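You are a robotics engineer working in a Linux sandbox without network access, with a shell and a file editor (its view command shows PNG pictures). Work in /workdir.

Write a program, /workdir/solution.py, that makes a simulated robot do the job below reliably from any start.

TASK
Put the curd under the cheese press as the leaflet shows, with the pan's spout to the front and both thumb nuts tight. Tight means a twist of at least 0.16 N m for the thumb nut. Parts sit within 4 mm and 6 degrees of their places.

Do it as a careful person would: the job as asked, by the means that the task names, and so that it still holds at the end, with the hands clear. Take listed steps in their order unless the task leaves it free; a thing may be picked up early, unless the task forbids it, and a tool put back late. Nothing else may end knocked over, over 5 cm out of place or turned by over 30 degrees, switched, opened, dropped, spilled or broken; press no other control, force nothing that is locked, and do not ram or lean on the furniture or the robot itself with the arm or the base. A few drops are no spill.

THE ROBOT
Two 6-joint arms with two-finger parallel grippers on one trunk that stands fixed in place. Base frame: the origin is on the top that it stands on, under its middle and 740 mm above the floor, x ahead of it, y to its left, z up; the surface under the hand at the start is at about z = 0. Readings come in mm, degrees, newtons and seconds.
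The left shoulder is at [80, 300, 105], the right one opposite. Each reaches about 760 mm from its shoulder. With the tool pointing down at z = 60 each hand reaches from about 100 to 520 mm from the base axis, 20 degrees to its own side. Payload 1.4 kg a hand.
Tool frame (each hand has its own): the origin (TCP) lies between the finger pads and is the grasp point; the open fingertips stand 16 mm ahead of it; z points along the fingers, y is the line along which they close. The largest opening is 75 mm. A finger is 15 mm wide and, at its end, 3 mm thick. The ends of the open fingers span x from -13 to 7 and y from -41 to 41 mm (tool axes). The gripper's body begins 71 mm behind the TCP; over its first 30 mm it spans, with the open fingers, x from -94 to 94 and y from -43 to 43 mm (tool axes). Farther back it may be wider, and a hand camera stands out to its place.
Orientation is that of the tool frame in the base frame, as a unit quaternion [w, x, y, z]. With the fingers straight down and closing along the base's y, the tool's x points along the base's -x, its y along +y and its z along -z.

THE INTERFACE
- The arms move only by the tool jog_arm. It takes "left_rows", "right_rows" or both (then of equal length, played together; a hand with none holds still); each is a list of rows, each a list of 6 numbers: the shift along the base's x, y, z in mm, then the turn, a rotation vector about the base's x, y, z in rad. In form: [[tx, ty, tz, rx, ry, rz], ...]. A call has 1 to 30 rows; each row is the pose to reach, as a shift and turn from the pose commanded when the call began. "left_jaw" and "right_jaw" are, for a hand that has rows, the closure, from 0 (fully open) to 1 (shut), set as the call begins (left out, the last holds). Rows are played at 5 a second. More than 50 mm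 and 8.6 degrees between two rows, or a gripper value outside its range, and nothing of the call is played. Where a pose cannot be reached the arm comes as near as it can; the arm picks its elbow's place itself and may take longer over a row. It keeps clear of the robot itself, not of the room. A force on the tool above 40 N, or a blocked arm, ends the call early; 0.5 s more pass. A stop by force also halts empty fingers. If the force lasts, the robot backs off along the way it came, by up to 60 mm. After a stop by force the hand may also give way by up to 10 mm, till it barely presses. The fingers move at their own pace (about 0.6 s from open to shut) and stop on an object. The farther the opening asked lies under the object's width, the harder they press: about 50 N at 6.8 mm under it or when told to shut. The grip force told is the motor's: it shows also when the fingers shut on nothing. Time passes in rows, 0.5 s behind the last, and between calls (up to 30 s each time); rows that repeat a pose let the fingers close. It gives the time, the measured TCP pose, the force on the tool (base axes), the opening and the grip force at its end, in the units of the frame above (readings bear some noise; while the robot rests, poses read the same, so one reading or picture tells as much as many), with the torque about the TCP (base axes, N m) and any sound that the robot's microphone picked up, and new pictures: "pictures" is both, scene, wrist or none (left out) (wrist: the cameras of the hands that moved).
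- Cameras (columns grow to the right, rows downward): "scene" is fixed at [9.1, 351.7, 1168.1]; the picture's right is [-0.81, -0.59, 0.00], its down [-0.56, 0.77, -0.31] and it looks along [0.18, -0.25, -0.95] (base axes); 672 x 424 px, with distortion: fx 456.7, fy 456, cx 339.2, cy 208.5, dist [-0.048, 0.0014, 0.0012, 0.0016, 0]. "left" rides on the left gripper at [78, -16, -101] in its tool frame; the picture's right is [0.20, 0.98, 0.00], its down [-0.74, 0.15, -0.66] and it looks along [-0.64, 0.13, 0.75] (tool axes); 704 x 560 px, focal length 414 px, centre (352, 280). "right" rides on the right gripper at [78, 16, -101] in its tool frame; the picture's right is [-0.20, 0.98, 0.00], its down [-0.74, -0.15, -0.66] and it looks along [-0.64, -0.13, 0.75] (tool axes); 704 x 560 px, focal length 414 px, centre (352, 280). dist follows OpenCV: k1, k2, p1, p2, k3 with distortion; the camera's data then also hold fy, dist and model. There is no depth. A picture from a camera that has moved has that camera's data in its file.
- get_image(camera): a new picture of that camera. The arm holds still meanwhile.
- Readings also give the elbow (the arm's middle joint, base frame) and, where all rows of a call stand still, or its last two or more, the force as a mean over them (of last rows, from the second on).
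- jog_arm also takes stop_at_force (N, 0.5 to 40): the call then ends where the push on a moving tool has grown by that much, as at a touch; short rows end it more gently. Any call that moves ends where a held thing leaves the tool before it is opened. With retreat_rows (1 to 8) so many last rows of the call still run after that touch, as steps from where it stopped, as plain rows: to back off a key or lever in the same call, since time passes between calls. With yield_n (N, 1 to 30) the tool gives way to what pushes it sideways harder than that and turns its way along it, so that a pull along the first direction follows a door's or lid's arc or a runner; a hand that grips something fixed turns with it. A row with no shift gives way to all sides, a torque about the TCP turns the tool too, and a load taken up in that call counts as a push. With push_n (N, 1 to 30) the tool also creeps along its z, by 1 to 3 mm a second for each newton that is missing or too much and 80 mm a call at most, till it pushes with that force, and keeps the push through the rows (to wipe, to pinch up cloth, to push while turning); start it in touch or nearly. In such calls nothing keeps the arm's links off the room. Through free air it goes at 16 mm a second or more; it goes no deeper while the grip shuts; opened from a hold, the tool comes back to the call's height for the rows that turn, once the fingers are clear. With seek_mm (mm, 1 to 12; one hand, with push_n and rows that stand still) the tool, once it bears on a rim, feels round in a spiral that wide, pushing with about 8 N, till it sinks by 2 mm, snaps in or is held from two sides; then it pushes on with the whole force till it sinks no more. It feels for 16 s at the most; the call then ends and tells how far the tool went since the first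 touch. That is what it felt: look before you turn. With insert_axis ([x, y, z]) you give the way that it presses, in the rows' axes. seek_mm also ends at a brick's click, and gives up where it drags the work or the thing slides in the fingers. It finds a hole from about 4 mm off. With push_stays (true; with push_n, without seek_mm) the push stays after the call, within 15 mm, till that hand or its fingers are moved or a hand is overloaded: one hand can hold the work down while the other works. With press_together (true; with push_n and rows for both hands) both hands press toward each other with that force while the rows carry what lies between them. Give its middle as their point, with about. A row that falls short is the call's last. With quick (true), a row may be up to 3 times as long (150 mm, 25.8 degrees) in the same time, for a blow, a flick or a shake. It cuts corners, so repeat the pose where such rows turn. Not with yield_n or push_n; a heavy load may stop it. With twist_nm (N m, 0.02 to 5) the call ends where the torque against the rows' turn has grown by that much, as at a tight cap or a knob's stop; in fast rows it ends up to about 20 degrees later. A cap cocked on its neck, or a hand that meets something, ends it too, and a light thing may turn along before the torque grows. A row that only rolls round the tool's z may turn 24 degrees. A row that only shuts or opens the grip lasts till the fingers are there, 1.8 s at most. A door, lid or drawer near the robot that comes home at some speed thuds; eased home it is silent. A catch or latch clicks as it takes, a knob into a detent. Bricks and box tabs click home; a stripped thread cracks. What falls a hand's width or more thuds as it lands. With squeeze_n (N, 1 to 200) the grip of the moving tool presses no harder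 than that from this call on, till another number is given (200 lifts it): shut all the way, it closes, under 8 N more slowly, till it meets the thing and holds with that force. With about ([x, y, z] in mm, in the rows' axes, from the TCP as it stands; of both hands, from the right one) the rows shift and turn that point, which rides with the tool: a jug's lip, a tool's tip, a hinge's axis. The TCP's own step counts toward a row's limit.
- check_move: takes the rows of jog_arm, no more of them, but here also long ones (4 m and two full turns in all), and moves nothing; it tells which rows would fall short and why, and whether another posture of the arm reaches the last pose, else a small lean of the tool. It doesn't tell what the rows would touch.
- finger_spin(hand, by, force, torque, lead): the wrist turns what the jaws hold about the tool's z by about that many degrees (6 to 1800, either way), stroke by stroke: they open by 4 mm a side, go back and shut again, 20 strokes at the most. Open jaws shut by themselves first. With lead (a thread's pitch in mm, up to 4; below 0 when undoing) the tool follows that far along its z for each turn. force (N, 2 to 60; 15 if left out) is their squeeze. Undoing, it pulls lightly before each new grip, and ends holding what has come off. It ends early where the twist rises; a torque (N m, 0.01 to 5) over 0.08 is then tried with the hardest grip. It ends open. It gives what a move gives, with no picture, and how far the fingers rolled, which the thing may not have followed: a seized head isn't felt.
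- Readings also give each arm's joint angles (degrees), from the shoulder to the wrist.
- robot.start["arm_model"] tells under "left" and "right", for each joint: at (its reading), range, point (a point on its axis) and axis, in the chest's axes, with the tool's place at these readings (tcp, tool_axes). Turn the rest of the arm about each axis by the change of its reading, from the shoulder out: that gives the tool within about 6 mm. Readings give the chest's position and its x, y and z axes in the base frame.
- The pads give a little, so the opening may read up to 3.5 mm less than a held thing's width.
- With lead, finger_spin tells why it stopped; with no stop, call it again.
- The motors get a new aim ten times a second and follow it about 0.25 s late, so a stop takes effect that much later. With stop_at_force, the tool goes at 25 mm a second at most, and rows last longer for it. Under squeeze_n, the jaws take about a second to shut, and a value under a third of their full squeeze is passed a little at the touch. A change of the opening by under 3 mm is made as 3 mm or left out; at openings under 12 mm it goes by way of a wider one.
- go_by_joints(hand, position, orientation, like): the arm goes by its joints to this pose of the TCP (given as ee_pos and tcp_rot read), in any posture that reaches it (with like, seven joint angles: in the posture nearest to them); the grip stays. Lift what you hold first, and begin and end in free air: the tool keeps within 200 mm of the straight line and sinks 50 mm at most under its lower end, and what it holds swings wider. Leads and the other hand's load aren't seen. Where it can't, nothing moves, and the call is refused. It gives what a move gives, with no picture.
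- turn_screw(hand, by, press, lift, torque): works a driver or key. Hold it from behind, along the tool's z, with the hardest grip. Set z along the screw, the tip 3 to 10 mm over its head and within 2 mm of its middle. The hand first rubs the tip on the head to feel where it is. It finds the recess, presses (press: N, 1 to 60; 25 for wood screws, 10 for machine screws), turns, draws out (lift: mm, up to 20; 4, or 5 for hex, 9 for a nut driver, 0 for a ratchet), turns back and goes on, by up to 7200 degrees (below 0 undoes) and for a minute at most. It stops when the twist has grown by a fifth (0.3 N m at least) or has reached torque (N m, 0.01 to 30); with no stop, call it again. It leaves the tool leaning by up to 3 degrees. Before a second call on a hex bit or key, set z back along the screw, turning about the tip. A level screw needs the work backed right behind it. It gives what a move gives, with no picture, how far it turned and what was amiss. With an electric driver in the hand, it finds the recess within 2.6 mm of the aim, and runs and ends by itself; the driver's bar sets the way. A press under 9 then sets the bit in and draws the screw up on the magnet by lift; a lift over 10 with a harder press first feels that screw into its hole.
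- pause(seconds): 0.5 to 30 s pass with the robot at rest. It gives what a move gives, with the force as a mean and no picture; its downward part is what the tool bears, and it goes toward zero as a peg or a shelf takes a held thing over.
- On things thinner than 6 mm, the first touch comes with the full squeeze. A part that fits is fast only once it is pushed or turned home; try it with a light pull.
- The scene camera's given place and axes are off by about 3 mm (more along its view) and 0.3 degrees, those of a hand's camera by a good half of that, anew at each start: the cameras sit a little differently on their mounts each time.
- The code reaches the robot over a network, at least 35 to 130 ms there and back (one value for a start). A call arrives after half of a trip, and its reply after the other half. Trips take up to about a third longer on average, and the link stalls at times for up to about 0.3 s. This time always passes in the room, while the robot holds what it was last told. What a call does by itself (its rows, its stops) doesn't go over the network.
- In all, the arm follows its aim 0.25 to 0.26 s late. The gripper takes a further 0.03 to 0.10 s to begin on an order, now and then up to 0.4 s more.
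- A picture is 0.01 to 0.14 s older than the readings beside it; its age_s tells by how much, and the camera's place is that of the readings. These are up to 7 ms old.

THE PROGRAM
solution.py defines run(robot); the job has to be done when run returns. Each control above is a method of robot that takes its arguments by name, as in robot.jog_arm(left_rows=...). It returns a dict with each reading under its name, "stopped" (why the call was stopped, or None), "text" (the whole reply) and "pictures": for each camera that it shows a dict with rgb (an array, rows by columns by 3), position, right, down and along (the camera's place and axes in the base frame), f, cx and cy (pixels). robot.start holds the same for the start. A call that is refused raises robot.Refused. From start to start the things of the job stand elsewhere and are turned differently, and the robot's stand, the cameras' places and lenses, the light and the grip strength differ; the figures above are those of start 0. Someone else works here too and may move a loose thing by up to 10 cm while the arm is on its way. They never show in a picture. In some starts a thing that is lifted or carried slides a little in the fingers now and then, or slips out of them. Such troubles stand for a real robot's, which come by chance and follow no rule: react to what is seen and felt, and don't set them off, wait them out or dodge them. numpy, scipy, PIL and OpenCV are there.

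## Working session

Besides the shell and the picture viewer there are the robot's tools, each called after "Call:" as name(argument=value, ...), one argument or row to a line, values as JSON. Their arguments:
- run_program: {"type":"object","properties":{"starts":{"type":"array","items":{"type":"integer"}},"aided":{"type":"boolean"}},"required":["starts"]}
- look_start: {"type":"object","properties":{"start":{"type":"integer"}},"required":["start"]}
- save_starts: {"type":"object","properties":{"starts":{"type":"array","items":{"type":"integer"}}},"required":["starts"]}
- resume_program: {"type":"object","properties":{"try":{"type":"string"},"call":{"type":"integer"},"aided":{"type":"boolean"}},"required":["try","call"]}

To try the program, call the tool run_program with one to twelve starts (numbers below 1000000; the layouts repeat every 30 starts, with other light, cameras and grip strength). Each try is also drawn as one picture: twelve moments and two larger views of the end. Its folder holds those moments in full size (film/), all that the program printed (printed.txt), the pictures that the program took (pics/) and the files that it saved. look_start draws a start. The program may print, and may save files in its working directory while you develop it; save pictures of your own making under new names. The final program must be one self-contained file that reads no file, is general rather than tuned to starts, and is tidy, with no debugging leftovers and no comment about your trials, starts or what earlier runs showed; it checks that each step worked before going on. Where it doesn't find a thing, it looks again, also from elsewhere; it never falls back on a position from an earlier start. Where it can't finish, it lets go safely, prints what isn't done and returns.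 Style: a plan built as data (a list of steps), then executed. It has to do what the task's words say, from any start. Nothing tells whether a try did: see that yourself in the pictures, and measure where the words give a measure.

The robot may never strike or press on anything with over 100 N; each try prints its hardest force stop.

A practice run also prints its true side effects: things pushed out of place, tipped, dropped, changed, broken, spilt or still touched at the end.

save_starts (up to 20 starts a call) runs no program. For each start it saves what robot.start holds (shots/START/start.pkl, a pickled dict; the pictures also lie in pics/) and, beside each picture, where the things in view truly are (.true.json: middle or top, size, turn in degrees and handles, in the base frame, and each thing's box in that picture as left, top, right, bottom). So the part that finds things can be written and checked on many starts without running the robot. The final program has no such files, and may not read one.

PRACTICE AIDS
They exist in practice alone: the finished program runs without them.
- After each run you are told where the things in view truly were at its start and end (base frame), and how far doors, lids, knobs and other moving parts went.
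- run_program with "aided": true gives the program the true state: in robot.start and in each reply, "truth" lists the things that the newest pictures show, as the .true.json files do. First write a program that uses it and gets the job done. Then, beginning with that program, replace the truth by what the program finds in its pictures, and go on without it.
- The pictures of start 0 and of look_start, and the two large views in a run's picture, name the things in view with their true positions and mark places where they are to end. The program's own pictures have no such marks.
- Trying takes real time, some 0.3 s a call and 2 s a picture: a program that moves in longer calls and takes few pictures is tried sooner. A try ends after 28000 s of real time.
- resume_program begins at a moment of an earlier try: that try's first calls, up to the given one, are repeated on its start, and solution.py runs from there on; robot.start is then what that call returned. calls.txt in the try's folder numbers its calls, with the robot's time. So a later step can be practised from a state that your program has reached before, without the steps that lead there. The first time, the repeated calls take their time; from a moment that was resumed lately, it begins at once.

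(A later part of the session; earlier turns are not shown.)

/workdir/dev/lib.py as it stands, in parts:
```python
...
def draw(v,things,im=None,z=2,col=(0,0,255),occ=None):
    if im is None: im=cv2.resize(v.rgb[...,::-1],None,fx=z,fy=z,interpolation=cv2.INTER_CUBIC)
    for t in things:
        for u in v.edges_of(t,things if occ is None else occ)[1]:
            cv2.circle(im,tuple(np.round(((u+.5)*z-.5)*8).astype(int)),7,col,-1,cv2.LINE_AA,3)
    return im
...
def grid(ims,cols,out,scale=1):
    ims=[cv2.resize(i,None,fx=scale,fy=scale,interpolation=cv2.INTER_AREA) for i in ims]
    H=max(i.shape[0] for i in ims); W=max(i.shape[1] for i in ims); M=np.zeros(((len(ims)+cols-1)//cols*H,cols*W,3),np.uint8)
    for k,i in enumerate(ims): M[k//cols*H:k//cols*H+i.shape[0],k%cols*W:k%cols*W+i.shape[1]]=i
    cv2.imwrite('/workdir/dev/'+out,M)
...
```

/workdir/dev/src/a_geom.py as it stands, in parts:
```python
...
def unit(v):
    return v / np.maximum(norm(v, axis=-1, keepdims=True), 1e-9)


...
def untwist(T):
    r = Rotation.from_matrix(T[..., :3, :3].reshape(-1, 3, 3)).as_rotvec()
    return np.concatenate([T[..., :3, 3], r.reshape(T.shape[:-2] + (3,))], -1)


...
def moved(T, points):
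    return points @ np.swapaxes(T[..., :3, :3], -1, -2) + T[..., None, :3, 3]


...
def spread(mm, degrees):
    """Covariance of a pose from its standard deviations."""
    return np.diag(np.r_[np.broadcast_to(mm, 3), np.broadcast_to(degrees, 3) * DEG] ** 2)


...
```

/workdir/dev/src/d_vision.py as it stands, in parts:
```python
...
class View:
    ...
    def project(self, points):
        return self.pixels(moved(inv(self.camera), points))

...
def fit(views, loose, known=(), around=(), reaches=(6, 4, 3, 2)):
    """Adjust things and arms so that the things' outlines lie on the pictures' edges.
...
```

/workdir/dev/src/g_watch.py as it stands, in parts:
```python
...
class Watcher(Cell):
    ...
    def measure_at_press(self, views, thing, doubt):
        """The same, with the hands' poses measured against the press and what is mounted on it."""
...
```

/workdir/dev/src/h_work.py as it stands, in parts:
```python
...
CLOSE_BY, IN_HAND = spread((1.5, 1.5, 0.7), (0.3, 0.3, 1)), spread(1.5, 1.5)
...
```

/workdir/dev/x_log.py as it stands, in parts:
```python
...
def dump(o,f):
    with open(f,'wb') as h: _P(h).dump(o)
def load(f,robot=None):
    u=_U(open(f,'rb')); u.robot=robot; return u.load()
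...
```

```bash
cd /workdir/dev; cat src/h_work.py; cat build.py x_log.py x_run.py rep.sh plan.sh
```

```text
# ---------------------------------------------------------------- picking up and setting down

Grip = namedtuple("Grip", "width opening squeeze weight share top places")
# `share` is how much of the outline a picture has to confirm; above `top` the pads lose their hold.
# Places are (x, y, z, yaw in degrees) in the part's frame; the fingers close across the yaw.
GRIPS = {
    "pan": Grip(3, 14, 200, 2.7, 0.5, 21,
                [(x, s * 62.5, 14, yaw) for s in SIGNS for x in (-22, 0, 22) for yaw in (0, 180)]
                + [(x, y, 14, yaw) for x, y in ((56.5, -22), (56.5, 0), (56.5, 22), (-56.5, -36), (-56.5, 36))
                   for yaw in (90, -90)]),
    "mould": Grip(3, 22, 200, 4.8, 0.6, MOULD_RIM, [(0, s * 43.5, MOULD_RIM - 9, 0) for s in SIGNS]),
    "follower": Grip(42, 62, 200, 1.2, 0.6, BOSS_TOP, [(0, 0, BOSS_TOP - 10, 0)]),
    "bar": Grip(30, 50, 200, 1.0, 0.65, BAR_HEIGHT,
                [(0, -s * y, 11, s * 90) for s in SIGNS for y in (0, 18, 36, 50)]),
    "spring": Grip(18, 34, 15, 0.1, 0.45, SPRING_HEIGHT, [(0, 0, 17, 0)]),
    "nut": Grip(30, 46, 200, 0.4, 0.55, NUT_HEIGHT + 1, [(0, 0, 10, 0)]),
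}
TILTS = np.array([-30, -20, -10, 0, 10, 20, 25, 30, 35, 40]) * DEG
PAD = shift(z=-10)
# A grasp that takes up a spring which has fallen over, and can stand it upright again.
RIGHTING_GRASP = shift(z=24) @ tool_pointing(0, 50 * DEG) @ PAD
FAR_LOOK, NEAR_LOOK, LIFT, HOVER, BACK_OFF = 100, 35, 35, 22, 45
CLOSE_BY, IN_HAND = spread((1.5, 1.5, 0.7), (0.3, 0.3, 1)), spread(1.5, 1.5)
SLID = spread((1.5, 1.5, 7), (3.5, 3.5, 1.5))
LEAST_EASE = -0.3
Choice = namedtuple("Choice", "merit ease arm part grasp")
NO_CHOICE = Choice(-np.inf, -5.0, None, None, None)


def symmetries(kind):
    count = 24 if kind in ROUND else 2 if kind == "bar" else 1
    return turn(2, np.arange(count) * 2 * np.pi / count)


def grasps(kind):
    """Tool poses in the part's frame."""
    places = upright(np.array(GRIPS[kind].places) * [1, 1, 1, DEG])
    usual = (places[:, None] @ tool_pointing(0, TILTS) @ PAD).reshape(-1, 4, 4)
    return np.array([*usual, RIGHTING_GRASP]) if kind == "spring" else usual


class Carrier(Watcher):
    """Picks parts up, carries them and sets them down."""

    def ease(self, arm, part, poses, leeway=0):
        """For each list of tool poses, how comfortably the arm takes them all: 0 is barely, 1 is well.

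        `leeway` tells for each pose by how many degrees a joint may fall short of it.
        """
        joints = arm.joints_for(np.stack(poses, -3))
        ease = (((arm.room(joints) / DEG + leeway).min(-1) - 2) / 12).clip(None, 1)
        fine = ease > LEAST_EASE
        if fine.any():
            gaps = self.clearance(arm, limited(joints[fine]).reshape(-1, 6), GRIPS[part.kind].opening, [part], 12)
            ease[fine] = np.minimum(ease[fine], (gaps.reshape(fine.sum(), -1).min(1) - 8) / 14)
        return ease

    def pick_ease(self, arm, part, tools):
        poses = [tools @ shift(z=-back) for back in (0, NEAR_LOOK, 65, FAR_LOOK)] + [shift(z=LIFT) @ tools]
        level = abs(tools[..., 2, 1]) < 0.1
        return np.where(level, self.ease(arm, part, poses, (0, 1, 3, 5, 2)), -5)

    def place_ease(self, arm, part, tools, seat, entry):
        poses = [shift(z=up) @ tools for up in (0, entry / 2, entry + HOVER)] + [tools @ shift(z=-BACK_OFF)]
        if part.kind == "nut" and entry:
            poses += [seat @ shift(z=entry + 5) @ turn(2, s * 38 * DEG) @ inv(seat) @ tools for s in SIGNS]
        return self.ease(arm, part, poses)

    def choose(self, parts, seat, entry):
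        """The best arm, part and grasp for taking one of these parts to a seat."""
        choices = []
        for arm in self.arms:
            for part in parts:
                held = grasps(part.kind)
                turned = symmetries(part.kind) @ held[:, None]
                options = turned if part.kind in ROUND else held[:, None]
                if part.kind == "spring":
                    options = np.concatenate([options, END_FOR_END @ options], 1)
                picking = self.pick_ease(arm, part, part.pose @ options)
                placing = np.full((len(held), 1), -5.0)
                usable = picking.max(1) > LEAST_EASE
                placing[usable, 0] = self.place_ease(arm, part, seat @ turned[usable], seat, entry).max(1)
                ease, joints = np.minimum(picking, placing), arm.joints_for(part.pose @ options)
                comfort = (0.2 * (picking + placing) - 0.8 * held[:, None, 2, 2]
                           - 0.08 * np.nan_to_num(abs(joints[..., 5]) + 2 * abs(joints[..., 4] - np.pi / 2)))
                merit = np.where(ease > 0, ease.clip(None, 0.7) + comfort, ease - 9)
                choices += [Choice(merit[k], ease[k], arm, part, options[k]) for k in zip(*np.nonzero(ease > LEAST_EASE))]
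        choices.sort(key=lambda choice: -choice.merit)
        return next((c for c in choices if self.permitted(c.arm, c.part.pose @ c.grasp)), NO_CHOICE)

    def permitted(self, arm, tool):
        """Whether the robot, which keeps clear of its own body, lets the hand go down to a pose."""
        way = arm.joints_for(tool @ shift(z=np.linspace(-FAR_LOOK, 6, 12)))
        way = limited(way[np.isfinite(way).all(1)])
        if any(joint_distance(way, stall).min() < radius for stall, radius in arm.stalls):
            return False
        lead_in = np.linspace(arm.q, way[0], 8)[1:-1]
        rows = step_between(arm.aim, arm.chain(np.vstack([lead_in, way]))[4])
        for before, row in zip(rows, rows[1:]):
            if norm(row[3:] - before[3:]) > np.pi:
                row[3:] -= 2 * np.pi * unit(row[3:])
        verdict = self.robot.check_move(**{arm.hand + "_rows": rows.round(5).tolist()})["text"]
        short = [int(row) - len(lead_in) - 1 for row in re.findall(r"\d+", verdict.split("(")[0])]
        arm.stalls += [(way[row], 8) for row in short if row >= 0][:1]
        return max(short, default=-1) < 0

    def free_spots(self, part):
        """Poses on the table with room around them, the nearest to the part first."""
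        spots = upright(RNG.uniform((170, -480, 0, -np.pi), (480, 480, 0, np.pi), (300, 4)))
        gaps = np.min([t.distance(moved(spots, part.body)).min(1) for t in self.things if t is not part], axis=0)
        spots = spots[gaps > min(45, np.quantile(gaps, 0.85))]
        return spots[np.argsort(norm(spots[:, :2, 3] - part.world[:2, 3], axis=1))]

    def fetch(self, kind, seat, entry):
        """Take up a part of this kind in a grasp that suits the seat, moving it first if there is none."""
        parts = self.loose(kind)
        for _ in range(6):
            choice, stop = self.choose(parts, seat, entry), None
            if choice.ease < 0.12:
                choice, stop = self.relay(parts, seat, entry, choice)
            if choice is NO_CHOICE:
                break
            if self.approach(choice):
                self.pick(choice)
                if stop is None:
                    return choice.arm
                self.set_down(choice.arm, [stop])
            self.park(choice.arm)
        raise Trouble(f"there is no way to grip the {kind}")

    def relay(self, parts, seat, entry, direct):
        """A choice that moves a part to a spot from which it is easier to take to the seat, and that spot."""
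        best, first, through = max(direct.ease + 0.1, LEAST_EASE), direct, None
        for part in parts:
            for spot in self.free_spots(part)[:60:2]:
                pose, part.pose = part.pose, spot
                onward = self.choose([part], seat, entry).ease if best < 0.25 else best
                part.pose = pose
                if onward > best:
                    choice = self.choose([part], spot, 0)
                    if min(choice.ease, onward) > best:
                        best, first, through = min(choice.ease, onward), choice, spot
        if through is not None: print("   relay", round(direct.ease, 2), round(best, 2), state_of(through))  #dbg
        return first, through

    def confirm(self, arm, part, doubt, distrust, within):
        """Measure a part against the hand's camera; it has to be about where it was thought to be.

        `distrust` is the share of the arm's own doubt that is not yet taken up in the part's pose.
        """
        expected, over = part.pose, carry_over(shift(*-part.pose[:3, 3]) @ arm.tool)
        views = [self.look(arm)]
        share = self.measure(views, part, doubt + distrust * over @ self.calibration.doubt(arm, arm.q) @ over.T)
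        debug(self, views, "confirm")  #dbg
        print("   look", round(share, 2), untwist(inv(expected) @ part.pose) / U)  #dbg
        if share < GRIPS[part.kind].share or norm((part.pose - expected)[:3, 3]) > within:
            part.pose = expected
            raise Trouble(f"the {part.kind} is not where it was")

    def approach(self, choice):
        """Bring the open hand over a part and look. Returns whether the hand may go on down."""
        _, _, arm, part, grasp = choice
        print("   pick", part.kind, arm.hand, round(choice.ease, 2), "tilt", round(np.arccos(-grasp[2, 2]) / DEG), grasp[:3, 3], state_of(part.pose))  #dbg
        self.travel(arm, arm.joints_for(part.pose @ grasp @ shift(z=-FAR_LOOK)), jaw=GRIPS[part.kind].opening)
        try:
            self.confirm(arm, part, ON_TABLE, 1.0, 18)
        except Trouble:
            part.pose = AWAY
            arm.stalls.append((arm.q, 60))
            raise
        return self.permitted(arm, part.pose @ grasp)

    def pick(self, choice):
        """Come closer look by look, grip and lift."""
        _, _, arm, part, grasp = choice
        grip, arm.way_out = GRIPS[part.kind], arm.tool
        self.glide(arm, part.pose @ grasp @ shift(z=-NEAR_LOOK))
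        self.confirm(arm, part, CLOSE_BY, 0.25, 7)
        self.settle(arm, part.pose @ grasp, 1.2, 2)
        if norm(step_between(arm.tool, part.pose @ grasp)[:3]) > 7:
            arm.stalls.append((arm.q, 40))
            raise Trouble(f"the {arm.hand} hand does not get down to the {part.kind}")
        self.confirm(arm, part, CLOSE_BY, 0.25, 7)
        before = arm.tool  #dbg
        self.jaw(arm, 0, squeeze_n=grip.squeeze)
        print("   grip", arm.opening, step_between(before, part.pose @ grasp) / U, arm.force)  #dbg
        if not max(1.2, grip.width - 4.5) < arm.opening < grip.width + 2.5:
            raise Trouble(f"the grip missed the {part.kind}")
        if grasp[2, 2] > 0:
            part.pose = part.pose @ END_FOR_END
        arm.take(part, grip.weight)
        stood = part.world
        self.glide(arm, shift(z=LIFT) @ arm.tool, 0.3)
        try:
            self.check_hold(arm)
        except Trouble:
            self.steer(arm, [shift(z=-4) @ stood], 0.2)
            self.release(arm)
            raise
        arm.way_out = None

    def measure_hold(self, arm):
        """Measure how the load lies in the fingers, where it may have slid. Returns whether it was made out."""
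        part, views, fits = arm.load, [self.look(arm)], []
        expected = part.pose
        for doubt, favour in ((IN_HAND, 0.08), (SLID, 0)):
            part.pose = expected
            fits.append((self.measure(views, part, doubt) + favour, part.pose))
        share, part.pose = max(fits, key=lambda pair: pair[0])
        debug(self, views, "hold")  #dbg
        print("   hold", np.array([f[0] for f in fits]), untwist(inv(expected) @ part.pose) / U)  #dbg
        if share < GRIPS[part.kind].share:
            part.pose = expected
        return share >= GRIPS[part.kind].share

    def check_hold(self, arm):
        part, grip = arm.load, GRIPS[arm.load.kind]
        if not self.measure_hold(arm) or (inv(part.pose) @ inv(PAD))[2, 3] > grip.top:
            raise Trouble(f"the {part.kind} has slid in the fingers")

    def best_turn(self, arm, seat, entry):
        """Of the seat's like poses, the one that the arm takes its load to best, and how easily."""
        seats = seat @ symmetries(arm.load.kind)
        tools = seats @ inv(arm.load.pose)
        ease = self.place_ease(arm, arm.load, tools, seat, entry)
        best = (ease - np.nan_to_num(joint_distance(arm.joints_for(tools), WORKING_POSTURE)) / 4000).argmax()
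        return seats[best], ease[best]

    def steer(self, arm, places, pace):
        """Move the aim so that the load, if nothing held it, would pass these places."""
        self.follow(arm, self.aims(arm, arm.joints_for(np.array(places) @ inv(arm.load.pose))), pace)

    def set_down(self, arm, spots):
        """Stand the load on the table, at the first of these spots that the arm reaches well."""
        spot, ease = max((self.best_turn(arm, spot, 0) for spot in spots), key=lambda pair: min(pair[1], 0.2))
        if ease < LEAST_EASE:
            raise Trouble(f"there is no room to set the {arm.load.kind} down")
        part = arm.load
        self.travel(arm, arm.joints_for(spot @ shift(z=HOVER + 8) @ inv(part.pose)))
        self.measure_hold(arm)
        self.settle(arm, spot @ shift(z=8) @ inv(part.pose), 2, 2)
        self.steer(arm, [spot @ shift(z=-5)], 0.15)
        self.release(arm)
        part.pose = upright(state_of(part.pose) * [1, 1, 0, 1])

    def release(self, arm, way_out=None):
        """Let the load's weight off the arm, open the fingers and draw them back."""
        arm.bearing = -1.0
        self.glide(arm, arm.tool)
        arm.drop()
        arm.way_out = arm.tool @ shift(z=-BACK_OFF) if way_out is None else way_out
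        self.back_out(arm)

    def back_out(self, arm):
        """Leave the work by the way noted, with open fingers unless they carry something."""
        way_out, arm.way_out = arm.way_out, None
        if not arm.load:
            self.jaw(arm, arm.spread_to, squeeze_n=200)
        self.follow(arm, self.aims(arm, limited(arm.joints_for(way_out)))[None], 0.25 if arm.load else 0.5)

    def free_hands(self):
        """From whatever state: back out, stand any load on the table and go to rest."""
        for arm in sorted(self.arms, key=lambda arm: bool(arm.load or arm.way_out is not None)):
            if arm.way_out is not None:
                self.back_out(arm)
            if arm.load:
                self.set_down(arm, self.free_spots(arm.load)[:25])
            self.park(arm)

    def stand_down(self):
        """Free the hands as well as may be."""
        for _ in range(3):
            try:
                return self.free_hands()
            except Trouble as trouble:
                print(f"Trouble while freeing the hands: {trouble}.")


"""build.py [extra files...] [checkpoint.pkl]: concatenate src + extras into solution.py"""
import glob,sys,os
ck=[a for a in sys.argv[1:] if a.endswith('.pkl')]; ex=[a for a in sys.argv[1:] if a.endswith('.py')]
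parts=[open(f).read() for f in sorted(glob.glob('/workdir/dev/src/*.py'))+ex]
if ex: parts.append(f'\nRESUME={os.path.abspath(ck[0]) if ck else None!r}\n')
open('/workdir/solution.py','w').write(''.join(parts).rstrip()+'\n')

import pickle, time, os, sys
np.set_printoptions(precision=2,suppress=True,linewidth=200)
U=np.array([1,1,1,DEG,DEG,DEG])
class Logged:
    def __init__(s,robot):
        s._r=robot; s.start=robot.start; s.Refused=robot.Refused; s.log=[('start',{},robot.start)]; s.n=0; s.t=0
    def __getattr__(s,name):
        def f(**k):
            o=getattr(s._r,name)(**k); s.n+=1; s.t=round(o.get('time',s.t))
            s.log.append((name,k,{a:b for a,b in o.items() if a!='pictures'})); return o
        return f
    def save(s): pickle.dump(s.log,open('log.pkl','wb'))
def draw(v,things,z=2,col=(0,0,255),occ=None):
    im=cv2.resize(v.rgb[...,::-1],None,fx=z,fy=z,interpolation=cv2.INTER_CUBIC)
    for t in things:
        for u in v.edges_of(t,things if occ is None else occ)[1]:
            cv2.circle(im,tuple(np.round(((u+.5)*z-.5)*8).astype(int)),7,col,-1,cv2.LINE_AA,3)
    return im
class _P(pickle.Pickler):
    def persistent_id(s,o):
        if isinstance(o,Logged): return ('robot',)
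        if isinstance(o,type) and globals().get(o.__name__) is o and o.__module__==__name__: return ('class',o.__name__)
        if o is AWAY: return ('away',)
        for k,v in SOLIDS.items():
            if o is v: return ('solids',k)
class _U(pickle.Unpickler):
    def persistent_load(s,i): return s.robot if i[0]=='robot' else AWAY if i[0]=='away' else globals()[i[1]] if i[0]=='class' else SOLIDS[i[1]]
def dump(o,f):
    with open(f,'wb') as h: _P(h).dump(o)
def load(f,robot=None):
    u=_U(open(f,'rb')); u.robot=robot; return u.load()
def checkpoint(w,name):
    w.calls=w.robot.n; dump(w,f'ck{w.robot.n:04d}_{name}.pkl')
def debug(c,views,name=''):
    n=c.robot.n
    cv2.imwrite(f'dbg{n:04d}{name}.jpg',np.hstack([draw(v,c.things)[:880][::-1,::-1] for v in views]))
    slim=[]
    for v in views:
        u=View.__new__(View); u.__dict__={k:x for k,x in v.__dict__.items() if k not in('colours','level','busy')}; u.responses={}; slim.append(u)
    dump((c,slim),f'views{n:04d}{name}.pkl')
def begin(robot,cls):
    robot=Logged(robot)
    if RESUME:
        w=load(RESUME,robot); robot.n=w.calls
        return w
    return cls(robot)
def tell(arm,name,place): print("     ",name,untwist(inv(place)@arm.load.world)/U,arm.force)

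def run(robot):
    w=begin(robot,Builder); first=int(RESUME.split('step')[-1][:-4]) if RESUME else 0
    try:
        for step in PLAN[first:]:
            if not carry_out(w,step):
                w.stand_down(); print('NOT DONE',step.text); return
        print('ALL DONE',w.robot.t,w.robot.n,round(time.process_time()))
    finally:
        w.robot.save(); print(' '*2600)
#!/bin/bash
for d in /workdir/runs/$1*; do echo "== $d"; grep -aE "^(Trouble|NOT|ALL|Trace|[A-Za-z.]*Error)|LOST|relay|OOR" $d/printed.txt | cut -c1-170 | uniq -c | cut -c6-; done
export OMP_NUM_THREADS=1 OPENBLAS_NUM_THREADS=1
(python ${1:-dry.py} $(seq 0 14) > /tmp/a.txt 2>&1 & python ${1:-dry.py} $(seq 15 29) > /tmp/b.txt 2>&1; wait); cat /tmp/a.txt /tmp/b.txt
```

```bash
cd /workdir/runs/035_start43; grep -aA70 "STEP put the right spring" printed.txt | cut -c1-220 | head -130; ls | grep dbg0[56]
```

```text
STEP put the right spring on 0 434 219 60
   pick spring right 0.7 tilt 30 [-1.29 -4.83 25.66] [119.06 -46.42  -0.    -0.  ]
   look 0.63 [-1.76 -7.29 -0.17  0.01 -0.    0.  ]
   look 0.61 [-0.18 -0.61 -0.19 -0.   -0.01  0.  ]
   look 0.61 [-0.41 -0.63 -0.32 -0.   -0.02  0.  ]
   grip 17.1 [-0.04  0.39  0.05 -0.17 -0.1   0.4 ] [-0.8  0.3  1.1]
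   hold [0.71 0.65] [-0.1   0.8   1.12 -0.15 -0.02  0.  ]
   hold [0.67 0.62] [ 0.21 -0.12 -0.   -0.02 -0.03  0.  ]
   align {'mou': 0.93, 'bar': 0.9, 'fol': 0.84, 'pan': 0.0, 'spr': 0.27, 'pre': 0.73} [-1.57  1.91  2.82 -0.27 -0.03  0.25] [array([-2.93,  1.82, -1.82]), array([-1.28,  0.92, -0.48])]
   hold [0.72 0.61] [-0.08 -0.03 -0.01 -0.03 -0.1  -0.  ]
   align {'mou': 0.92, 'bar': 0.9, 'fol': 0.78, 'pan': 0.0, 'spr': 0.26, 'pre': 0.75} [ 0.14 -0.09 -0.15 -0.05 -0.02  0.04] [array([-2.74,  1.67, -1.75]), array([-1.32,  0.89, -0.5 ])]
   hold [0.64 0.59] [ 0.11 -0.    0.12 -0.03 -0.06 -0.  ]
   align {'mou': 0.93, 'bar': 0.9, 'fol': 0.78, 'pan': 0.0, 'spr': 0.25, 'pre': 0.76} [ 0.07  0.1  -0.03 -0.05 -0.17  0.02] [array([-2.81,  1.56, -1.76]), array([-1.37,  0.79, -0.47])]
   hold [0.61 0.53] [ 0.18 -0.05  0.1  -0.02 -0.05 -0.  ]
      over [ 0.05 -0.43  3.65  0.16  0.05 -0.3 ] [0.7 0.1 0.2]
      down [ 1.32  5.62  2.25  2.77 -0.43 -0.22] [-0.6 -1.   5.2]
      wiggled [ 3.16 12.33 -1.43  2.89 -0.63 -0.27] [1.7 1.  2. ]
   align {'mou': 0.92, 'bar': 0.88, 'fol': 0.74, 'pan': 0.0, 'spr': 0.38, 'pre': 0.76} [ 1.64 -0.23 -0.32 -0.12  0.13 -0.24] [array([-3.09,  0.59, -1.5 ]), array([-1.33,  0.82, -0.49])]
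   align {'mou': 0.9, 'bar': 0.88, 'fol': 0.78, 'pan': 0.0, 'spr': 0.32, 'pre': 0.79} [-0.68  0.26 -0.21 -0.05 -0.2  -0.05] [array([-3.03,  0.65, -1.66]), array([-1.32,  0.74, -0.45])]
   hold [0.51 0.4 ] [ 0.88 -0.28  0.22 -0.05  0.02 -0.  ]
   align {'mou': 0.91, 'bar': 0.89, 'fol': 0.8, 'pan': 0.0, 'spr': 0.36, 'pre': 0.78} [-1.07 -0.03 -0.44 -0.04 -0.09  0.24] [array([-3.01,  1.59, -1.78]), array([-1.34,  0.75, -0.43])]
      over [-0.07 -0.01  3.1   0.01  0.03 -0.05] [0.2 0.3 0.4]
      down [-0.77  0.73 -6.32  0.42  0.01  0.11] [0.3 1.3 1.5]
      down [-0.38  0.35 29.48  2.5  -0.37  0.  ] [-2.1 -1.6  6.4]
      wiggled [-0.09 -0.15 29.61  1.68 -0.18  0.09] [-2.2 -1.2  5.9]
      down [-0.25  0.17 28.95  2.41 -0.32  0.01] [-2.4 -2.3  6.3]
      wiggled [-0.69 -1.63 26.89  0.66 -0.01  0.12] [-2.2 -0.9  3.4]
      down [-0.94 -1.51 24.75  2.05 -0.27  0.12] [-2.7 -1.3  5.3]
      wiggled [-1.52 -4.1  14.48 -1.04  0.32  0.14] [-0.6  0.9  0.7]
      down [-2.09 -4.31 -2.24 -0.99  0.42  0.17] [ 0.2 -0.2  0.4]
      play [3.01 1.34]
   sits {'mou': 0.91, 'bar': 0.86, 'fol': 0.67, 'pan': 0.88, 'spr': 0.76, 'pre': 0.77} [ -1.74  -0.64   1.91  -1.2    1.16 -44.67]
STEP put the left spring on 0 560 287 73
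   relay -5.0 0.32 [ 170.17 -407.27    0.      2.17]
   pick spring right 0.32 tilt 0 [-0.  0. 27.] [  95.35 -410.89   -0.01   -0.  ]
   look 0.64 [-3.49  1.04 -0.03 -0.01 -0.01 -0.  ]
   relay -5.0 0.01 [ 171.86 -415.11    0.     -2.92]
   pick spring right 0.01 tilt 30 [ 4.83 -1.29 25.66] [  91.86 -409.85   -0.03   -0.  ]
   look 0.86 [ 0.79  0.42  0.04 -0.01 -0.01 -0.  ]
   relay -5.0 -0.01 [ 186.63 -375.93    0.     -2.1 ]
   pick spring right -0.01 tilt 20 [ 0.89 -3.3  26.4 ] [  92.64 -409.43    0.     -0.  ]
   look 1.0 [ 0.73  2.28 -0.    0.02 -0.    0.  ]
   relay -5.0 -0.1 [ 179.23 -458.08    0.      0.39]
   pick spring right -0.1 tilt 30 [ 4.33 -2.5  25.66] [  93.37 -407.15   -0.     -0.  ]
   look 0.8 [-0.45 -2.19 -0.01 -0.01  0.    0.  ]
   look 0.0 [ 0.  0.  0. -0. -0. -0.]
Trouble while trying to put the left spring on: the spring is not where it was.
   found nut 0.87 0.75 [225.92 308.85  -0.35   0.  ]
   found nut 0.86 0.72 [296.3  320.1   -0.32   0.  ]
   found spring 0.65 0.96 [ 195.93 -411.58   -0.01   -0.  ]
STEP put the left spring on 1 678 555 103
   pick spring right 0.8 tilt 30 [-1.29  4.83 25.66] [ 195.93 -411.58   -0.01   -0.  ]
   look 0.85 [-2.05  5.71 -0.16 -0.01 -0.01  0.  ]
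   look 0.79 [-0.96  0.52 -0.3  -0.01 -0.01  0.  ]
   look 0.65 [-0.67  0.9  -0.73 -0.   -0.03  0.  ]
   grip 17.1 [ 0.11  1.04  0.15 -0.22 -0.27  0.16] [0.6 0.1 0.1]
   hold [0.72 0.74] [ 0.44 -0.03  3.11  0.35 -0.04 -0.  ]
   hold [0.73 0.68] [ 0.31 -0.17  0.15  0.07  0.04  0.  ]
   align {'mou': 0.83, 'bar': 0.9, 'fol': 0.79, 'pan': 0.77, 'spr': 0.21, 'pre': 0.81} [-0.25 -1.24  4.1   0.04 -0.15  0.06] [array([-2.76, -0.36, -2.76]), array([-1.78, -0.44,  0.39])]
   hold [0.85 0.74] [ 0.39  0.18  0.03 -0.01  0.06  0.  ]
   align {'mou': 0.8, 'bar': 0.9, 'fol': 0.9, 'pan': 0.74, 'spr': 0.15, 'pre': 0.79} [-0.61  0.15 -0.56 -0.03 -0.13  0.06] [array([-2.78, -0.56, -2.73]), array([-1.97, -0.34,  0.54])]
   hold [0.55 0.43] [-0.22  0.05 -0.12 -0.   -0.06 -0.  ]
   align {'mou': 0.81, 'bar': 0.9, 'fol': 0.92, 'pan': 0.75, 'spr': 0.2, 'pre': 0.8} [-0.11 -0.07  0.06 -0.01  0.03 -0.  ] [array([-2.77, -0.68, -2.79]), array([-1.89, -0.25,  0.52])]
   hold [0.53 0.65] [ 0.46  0.48  1.06 -0.48  0.38 -0.  ]
      over [ 0.21 -0.75  4.71 -0.08  0.05  0.15] [ 0.  -1.5  2.7]
      down [ 0.31 -1.42  3.97 -1.35  0.04  0.01] [-0.2 -1.5  6.7]
      wiggled [ 0.33 -6.29  2.48 -2.51 -0.02 -0.11] [-0.4 -0.6  4.4]
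   align {'mou': 0.81, 'bar': 0.89, 'fol': 0.92, 'pan': 0.72, 'spr': 0.26, 'pre': 0.8} [ 1.15  0.25 -0.14  0.01 -0.01  0.1 ] [array([-3.03,  0.37, -2.83]), array([-1.76, -0.37,  0.52])]
   hold [0.79 0.71] [ 0.54 -0.04  0.01 -0.   -0.01  0.  ]
   align {'mou': 0.83, 'bar': 0.91, 'fol': 0.92, 'pan': 0.75, 'spr': 0.23, 'pre': 0.81} [ 1.1  -0.05 -0.16  0.05 -0.02 -0.02] [array([-3.18,  1.3 , -2.59]), array([-1.66, -0.75,  0.46])]
   hold [0.79 0.77] [-0.03  0.01  0.05 -0.01 -0.03  0.  ]
dbg0522confirm.jpg
dbg0525confirm.jpg
dbg0558confirm.jpg
dbg0561confirm.jpg
dbg0564confirm.jpg
dbg0567hold.jpg
dbg0570hold.jpg
dbg0575align.jpg
dbg0576hold.jpg
dbg0579align.jpg
dbg0580hold.jpg
dbg0583align.jpg
dbg0584hold.jpg
dbg0598align.jpg
dbg0599hold.jpg
dbg0604align.jpg
dbg0605hold.jpg
dbg0608align.jpg
dbg0609hold.jpg
dbg0621align.jpg
dbg0622hold.jpg
dbg0625align.jpg
dbg0626hold.jpg
dbg0629align.jpg
dbg0652end.jpg
dbg0661end.jpg
dbg0670confirm.jpg
```

View /workdir/runs/035_start43/dbg0575align.jpg

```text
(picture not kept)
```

```bash
cd /workdir/dev; cat lib.py; cat ed.py; cat dry.py; ls ../runs/03[345]*/views*align* | wc -l
```

```text
import glob, pickle, json, sys, time
for _f in sorted(glob.glob('/workdir/dev/src/*.py')): exec(compile(open(_f).read(),_f,'exec'))
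np.set_printoptions(precision=2,suppress=True,linewidth=200)
def draw(v,things,im=None,z=2,col=(0,0,255),occ=None):
    if im is None: im=cv2.resize(v.rgb[...,::-1],None,fx=z,fy=z,interpolation=cv2.INTER_CUBIC)
    for t in things:
        for u in v.edges_of(t,things if occ is None else occ)[1]:
            cv2.circle(im,tuple(np.round(((u+.5)*z-.5)*8).astype(int)),7,col,-1,cv2.LINE_AA,3)
    return im
def true_pose(t):
    k=t['name'].split()[-1]; x,y,_=t['centre']; a=t['yaw']*DEG; z=t['foot_top_z'][0]
    if k=='pan': return k,upright([x,y,z,a+np.pi/2])@shift(13)
    if k in('bar','leaflet'): return k,upright([x,y,z,a+np.pi/2])
    return k,upright([x,y,z,0])
def truth(s):
    out={}
    for c in ('scene','left','right'):
        for t in json.load(open(f'/workdir/shots/{s%30}/pics/000_{c}.true.json'))['things']: out[t['name'],tuple(t['centre'])]=Thing(*true_pose(t))
    return list(out.values())
def start_view(s):
    d=pickle.load(open(f'/workdir/shots/{s}/start.pkl','rb')); arms=[Arm(h) for h in SIDES]
    for a in arms: a.read(d)
    return View(d['pictures']['scene'],None,np.vstack([a.cover() for a in arms]))
class Fake:
    def __init__(s,log): s.start=log[0][2]
    def get_image(s,camera): return s.reply
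def replay(path):
    """cell, views of a logged run"""
    log=pickle.load(open(path+'/log.pkl','rb')); f=Fake(log); c=Cell(f); views=[]
    for name,k,o in log[1:]:
        if name=='get_image':
            f.reply=o; views.append(c.look({a.hand:a for a in c.arms}.get(k['camera'])))
        else:
            for a in c.arms: a.read(o)
    return c,views
def grid(ims,cols,out,scale=1):
    ims=[cv2.resize(i,None,fx=scale,fy=scale,interpolation=cv2.INTER_AREA) for i in ims]
    H=max(i.shape[0] for i in ims); W=max(i.shape[1] for i in ims); M=np.zeros(((len(ims)+cols-1)//cols*H,cols*W,3),np.uint8)
    for k,i in enumerate(ims): M[k//cols*H:k//cols*H+i.shape[0],k%cols*W:k%cols*W+i.shape[1]]=i
    cv2.imwrite('/workdir/dev/'+out,M)
import os
def calibrated(s,run='010'):
    c,views=replay(f'/workdir/runs/{run}_start{s}'); f=f'/tmp/cal_{run}_{s}.pkl'
    if not os.path.exists(f):
        press=Thing('press',candidates(views,[],'press')[0][1]); cal=Calibration(c.arms,press)
        slab=SOLIDS['press'][0].fill(20); todo=views[1:]
        while todo:
            fr=[v.sees(moved(press.pose,slab),[]).mean() for v in todo]; i=int(np.argmax(fr)); v=todo.pop(i)
            if max(fr)<0.3: break
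            cal.sight(v,[press])
        pickle.dump((press.pose,[a.error for a in c.arms]),open(f,'wb'))
    P,E=pickle.load(open(f,'rb'))
    for a,e in zip(c.arms,E): a.error=e
    return c,views,Thing('press',P)
_d=draw; exec(open('/workdir/dev/x_log.py').read()); draw=_d
def ld(pat,k=-1): return load(sorted(glob.glob('/workdir/runs/'+pat))[k])

from PIL import Image
class Replay:
    """a robot that answers from a logged run"""
    class Refused(Exception): pass
    class End(Exception): pass
    def __init__(s,run,skip=0):
        s.dir=sorted(glob.glob('/workdir/runs/'+run))[-1]; s.log=pickle.load(open(s.dir+'/log.pkl','rb')); s.start=s.log[0][2]; s.i=0
        s.pics=[p for p in sorted(glob.glob(s.dir+'/pics/*.png'),key=lambda p:int(os.path.basename(p).split('_')[0])) if not os.path.basename(p).startswith('000_')]
        s.n=0; s.t=0
    def seek(s,i):
        s.i=s.n=i; s.pics=s.pics[sum(l[0]=='get_image' for l in s.log[:i+1]):]
    def __getattr__(s,name):
        def f(**k):
            s.i+=1; s.n+=1
            if s.i>=len(s.log) or s.log[s.i][0]!=name: raise s.End((s.i,name))
            o=dict(s.log[s.i][2])
            if name=='get_image':
                p=s.pics.pop(0); o['pictures']={k['camera']:{a:np.array(b) if isinstance(b,list) else b for a,b in json.load(open(p[:-4]+'.json')).items()}|{'rgb':np.array(Image.open(p))}}
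            return o
        return f
def views_before(run,call,count=13):
    """the builder at a checkpoint and the last pictures before it"""
    w=ld(f'{run}/ck{call:04d}*'); r=Replay(run); w.robot=r; V=[]
    idx=[i for i,l in enumerate(r.log[:call+1]) if l[0]=='get_image'][-count:]; pics=list(r.pics)
    for i in idx:
        r.pics=list(pics); r.seek(i-1); o=[l for l in r.log[:i] if l[0] in('jog_arm','start')][-1][2]
        for a in w.arms: a.read(o)
        V.append(w.look({a.hand:a for a in w.arms}.get(r.log[i][1]['camera'])))
    return w,V
def sub(f,a,b,n=1):
    f='/workdir/dev/'+(f if f.endswith('.py') else f'src/{f}.py'); s=open(f).read(); assert s.count(a)>=1,(f,a); assert n==0 or s.count(a)==n,(f,a,s.count(a)); open(f,'w').write(s.replace(a,b))
import lib; from lib import *
from t37 import P
lib.debug=lambda *a:None; lib.checkpoint=lambda *a:None; lib.tell=lambda *a:None; lib.print=lambda *a,**k:None
class Dry(Builder):
    def play(s,arm,poses,jaw=None,**o):
        arm.aim=arm.reading=poses[-1]; q=arm.solve(poses[-1])
        if arm.load:
            q=q-(arm.solve(arm.command(q))-q)
        arm.q=q
        if jaw is not None: arm.opening=jaw or (GRIPS[s.c.part.kind].width if s.c and norm((arm.tool-s.c.part.world)[:3,3])<110 else 0); arm.spread_to=jaw or arm.spread_to
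    def confirm(s,*a): pass
    def measure_hold(s,arm): return True
    def approach(s,c):
        s.c=c; s.out.append('%s %s %5.2f %2d'%(c.part.kind[:3],c.arm.hand[0],c.ease,round(np.arccos(-c.grasp[2,2])/DEG*np.sign(-c.grasp[2,0])))); return Builder.approach(s,c)
    def set_down(s,*a): s.out[-1]+=' RELAY'; Builder.set_down(s,*a)
    def watch(s,*a):
        e=Builder.watch(s,*a)
        if len(e)<2: s.out[-1]+=' ALONE'
        return e
    def enter(s,eyes,mouth): s.glide(eyes[0],mouth@inv(eyes[0].load.pose))
    def sink(s,arm,seat): s.glide(arm,seat@inv(arm.load.pose))
    def start_thread(s,eyes,mouth): s.enter(eyes,mouth)
    def sits(s,eyes,part,place,expected,doubt=None): part.pose=s.seat_of(place); part.place=place; return True
    def inspect(s,*a): return False
    def rescan(s,*a): pass
def world(s):
    f=Fake([(0,0,pickle.load(open(f'/workdir/shots/{s}/start.pkl','rb')))]); f.check_move=lambda **k:{'text':'every row is in reach'}; w=Dry(f); w.c=None; w.out=[]
    for a in w.arms: a.q=REST; a.opening=0; a.aim=a.reading=a.chain(REST)[4]
    w.press=Thing('press',P[s]); w.things=[w.press]+truth(s); return w
def dry(w,steps):
    for step in steps:
        p=step.arguments[0]
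        if not [t for t in w.things if t.kind==p.kind and not t.place]: continue
        try: w.mount(p)
        except Trouble as t:
            w.out.append('!! '+str(t))
            for a in w.arms:
                if a.load: a.drop()
                a.q=REST; a.way_out=None; a.aim=a.reading=a.chain(REST)[4]
            t=[t for t in w.things if t.kind==p.kind and not t.place]
            if t and not any(x.place==p for x in w.things): t[0].pose=w.seat_of(p); t[0].place=p
if __name__=='__main__':
    for s in map(int,sys.argv[1:]):
        w=world(s); t0=time.time(); dry(w,PLAN[1:9])
        keep=[x for x in w.out if 'RELAY' in x or 'ALONE' in x or '!!' in x or float(x.split()[2])<0.25]
        print(s,keep,round(time.time()-t0),flush=True)
223
```

```bash
cd /workdir/dev; cat > t70.py <<'E'
import lib; from lib import *
fs=sorted(glob.glob('/workdir/runs/03[345]*/views*align*'))
out=[]; last=None
for f in fs:
    w,V=load(f); arm=V[0].arm; p=arm.load
    if not p or p.kind!='spring': last=None; continue
    key=(f.split('/')[3],sum(bool(t.place) for t in w.things))
    if key==last: continue
    last=key; out.append(f)
pickle.dump(out,open('springalign.pkl','wb')); print(len(out))
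E
python t70.py
cat > t71.py <<'E'
import lib; from lib import *
fs=pickle.load(open('springalign.pkl','rb')); ims=[]
def crop(v,p,w):
    c=v.project(moved(p.world,np.array([[0,0,12.]])))[0]; im=draw(v,[p],z=2,occ=w.things); x,y=(c*2).astype(int); im=cv2.copyMakeBorder(im,150,150,150,150,0)
    return im[y+20:y+280,x+30:x+270][::-1,::-1]
for f in fs:
    w,V=load(f); arm=V[0].arm; p=arm.load; p0=p.pose
    s0=fit(V,{p:(spread(.01,.01),p0)},[],w.things,(2,))[0][p]; p.pose=p0
    a=[crop(v,p,w) for v in V]
    sight=unit((inv(p.pose)@arm.mount)[:3,3]); d=IN_HAND.copy(); d[:3,:3]+=25*np.outer(sight,sight)
    s1=w.measure_at_press(V,p,d)[p]; mv=untwist(inv(p0)@p.pose)/U
    print(f.split('/',3)[3],len(V),round(s0,2),round(s1,2),mv,round(mv[:3]@sight,1),flush=True)
    b=[crop(v,p,w) for v in V]; ims+=[np.hstack(a+b)]
grid(ims[:15],3,'v.png',.8); grid(ims[15:],3,'v2.png',.8)
E
python t71.py
```

```text
23
033_start43/views0243align.pkl 2 0.29 0.63 [ 1.18  3.35 -2.62  0.05 -0.22 -0.  ] -4.4
033_start45/views0449align.pkl 2 0.61 0.61 [ 0.1  -0.07 -0.06 -0.12 -0.01 -0.  ] -0.1
033_start45/views0488align.pkl 2 0.64 0.68 [ 0.46 -0.58 -0.67  0.15  0.08  0.  ] -1.0
033_start47/views0241align.pkl 2 0.61 0.63 [-0.02 -0.04 -0.02  0.03  0.04 -0.  ] 0.0
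033_start47/views0287align.pkl 2 0.6 0.59 [ 0.   -0.12 -0.09  0.02  0.1   0.  ] -0.1
033_start49/views0562align.pkl 2 0.36 0.34 [-4.13  1.55  2.83 -0.02 -0.04 -0.  ] 5.2
033_start50/views0405align.pkl 2 0.56 0.56 [ 0.05 -0.03 -0.05 -0.01 -0.08  0.  ] -0.1
033_start50/views0454align.pkl 2 0.46 0.47 [ 0.76 -0.46 -0.35 -0.04 -0.04  0.  ] -0.9
033_start51/views0260align.pkl 2 0.53 0.56 [ 0.38  0.25 -0.31 -0.07 -0.08  0.  ] -0.5
033_start51/views0310align.pkl 2 0.44 0.56 [ 0.35 -1.43 -0.85 -0.14 -0.07 -0.  ] -1.6
033_start52/views0244align.pkl 2 0.62 0.63 [ 0.13  0.01 -0.13  0.13  0.13 -0.  ] -0.2
033_start52/views0284align.pkl 2 0.6 0.62 [ 0.01 -0.47 -0.44 -0.03  0.   -0.  ] -0.6
035_start39/views0225align.pkl 2 0.55 0.54 [ 0.79  0.01 -0.51 -0.05  0.1  -0.  ] -0.9
035_start40/views0243align.pkl 2 0.57 0.59 [ 0.52  0.11 -0.7  -0.07 -0.01 -0.  ] -0.8
035_start40/views0290align.pkl 2 0.68 0.69 [ 0.1   0.16  0.38 -0.11 -0.06  0.  ] 0.4
035_start43/views0239align.pkl 2 0.26 0.64 [ 2.11  5.28 -3.7  -0.21  0.    0.  ] -6.8
035_start43/views0575align.pkl 2 0.34 0.57 [ 1.33 -6.16 -4.03  0.11  0.1   0.  ] -7.4
035_start44/views0236align.pkl 2 0.42 0.44 [ 1.04 -0.48 -0.99 -0.03 -0.04  0.  ] -1.5
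035_start44/views0284align.pkl 2 0.72 0.7 [ 0.46  0.18 -0.23 -0.01  0.17  0.  ] -0.5
035_start46/views0235align.pkl 2 0.31 0.57 [ 1.33 -3.89 -2.35  0.08 -0.03 -0.  ] -4.7
035_start46/views0319align.pkl 2 0.44 0.51 [ 0.97 -0.97 -0.5  -0.1   0.03 -0.  ] -1.4
035_start48/views0229align.pkl 2 0.44 0.65 [ 0.05 -2.64 -1.63  0.05 -0.11 -0.  ] -3.1
035_start48/views0277align.pkl 2 0.38 0.66 [ 2.18 -2.57 -1.48  0.01  0.07  0.  ] -3.7
```

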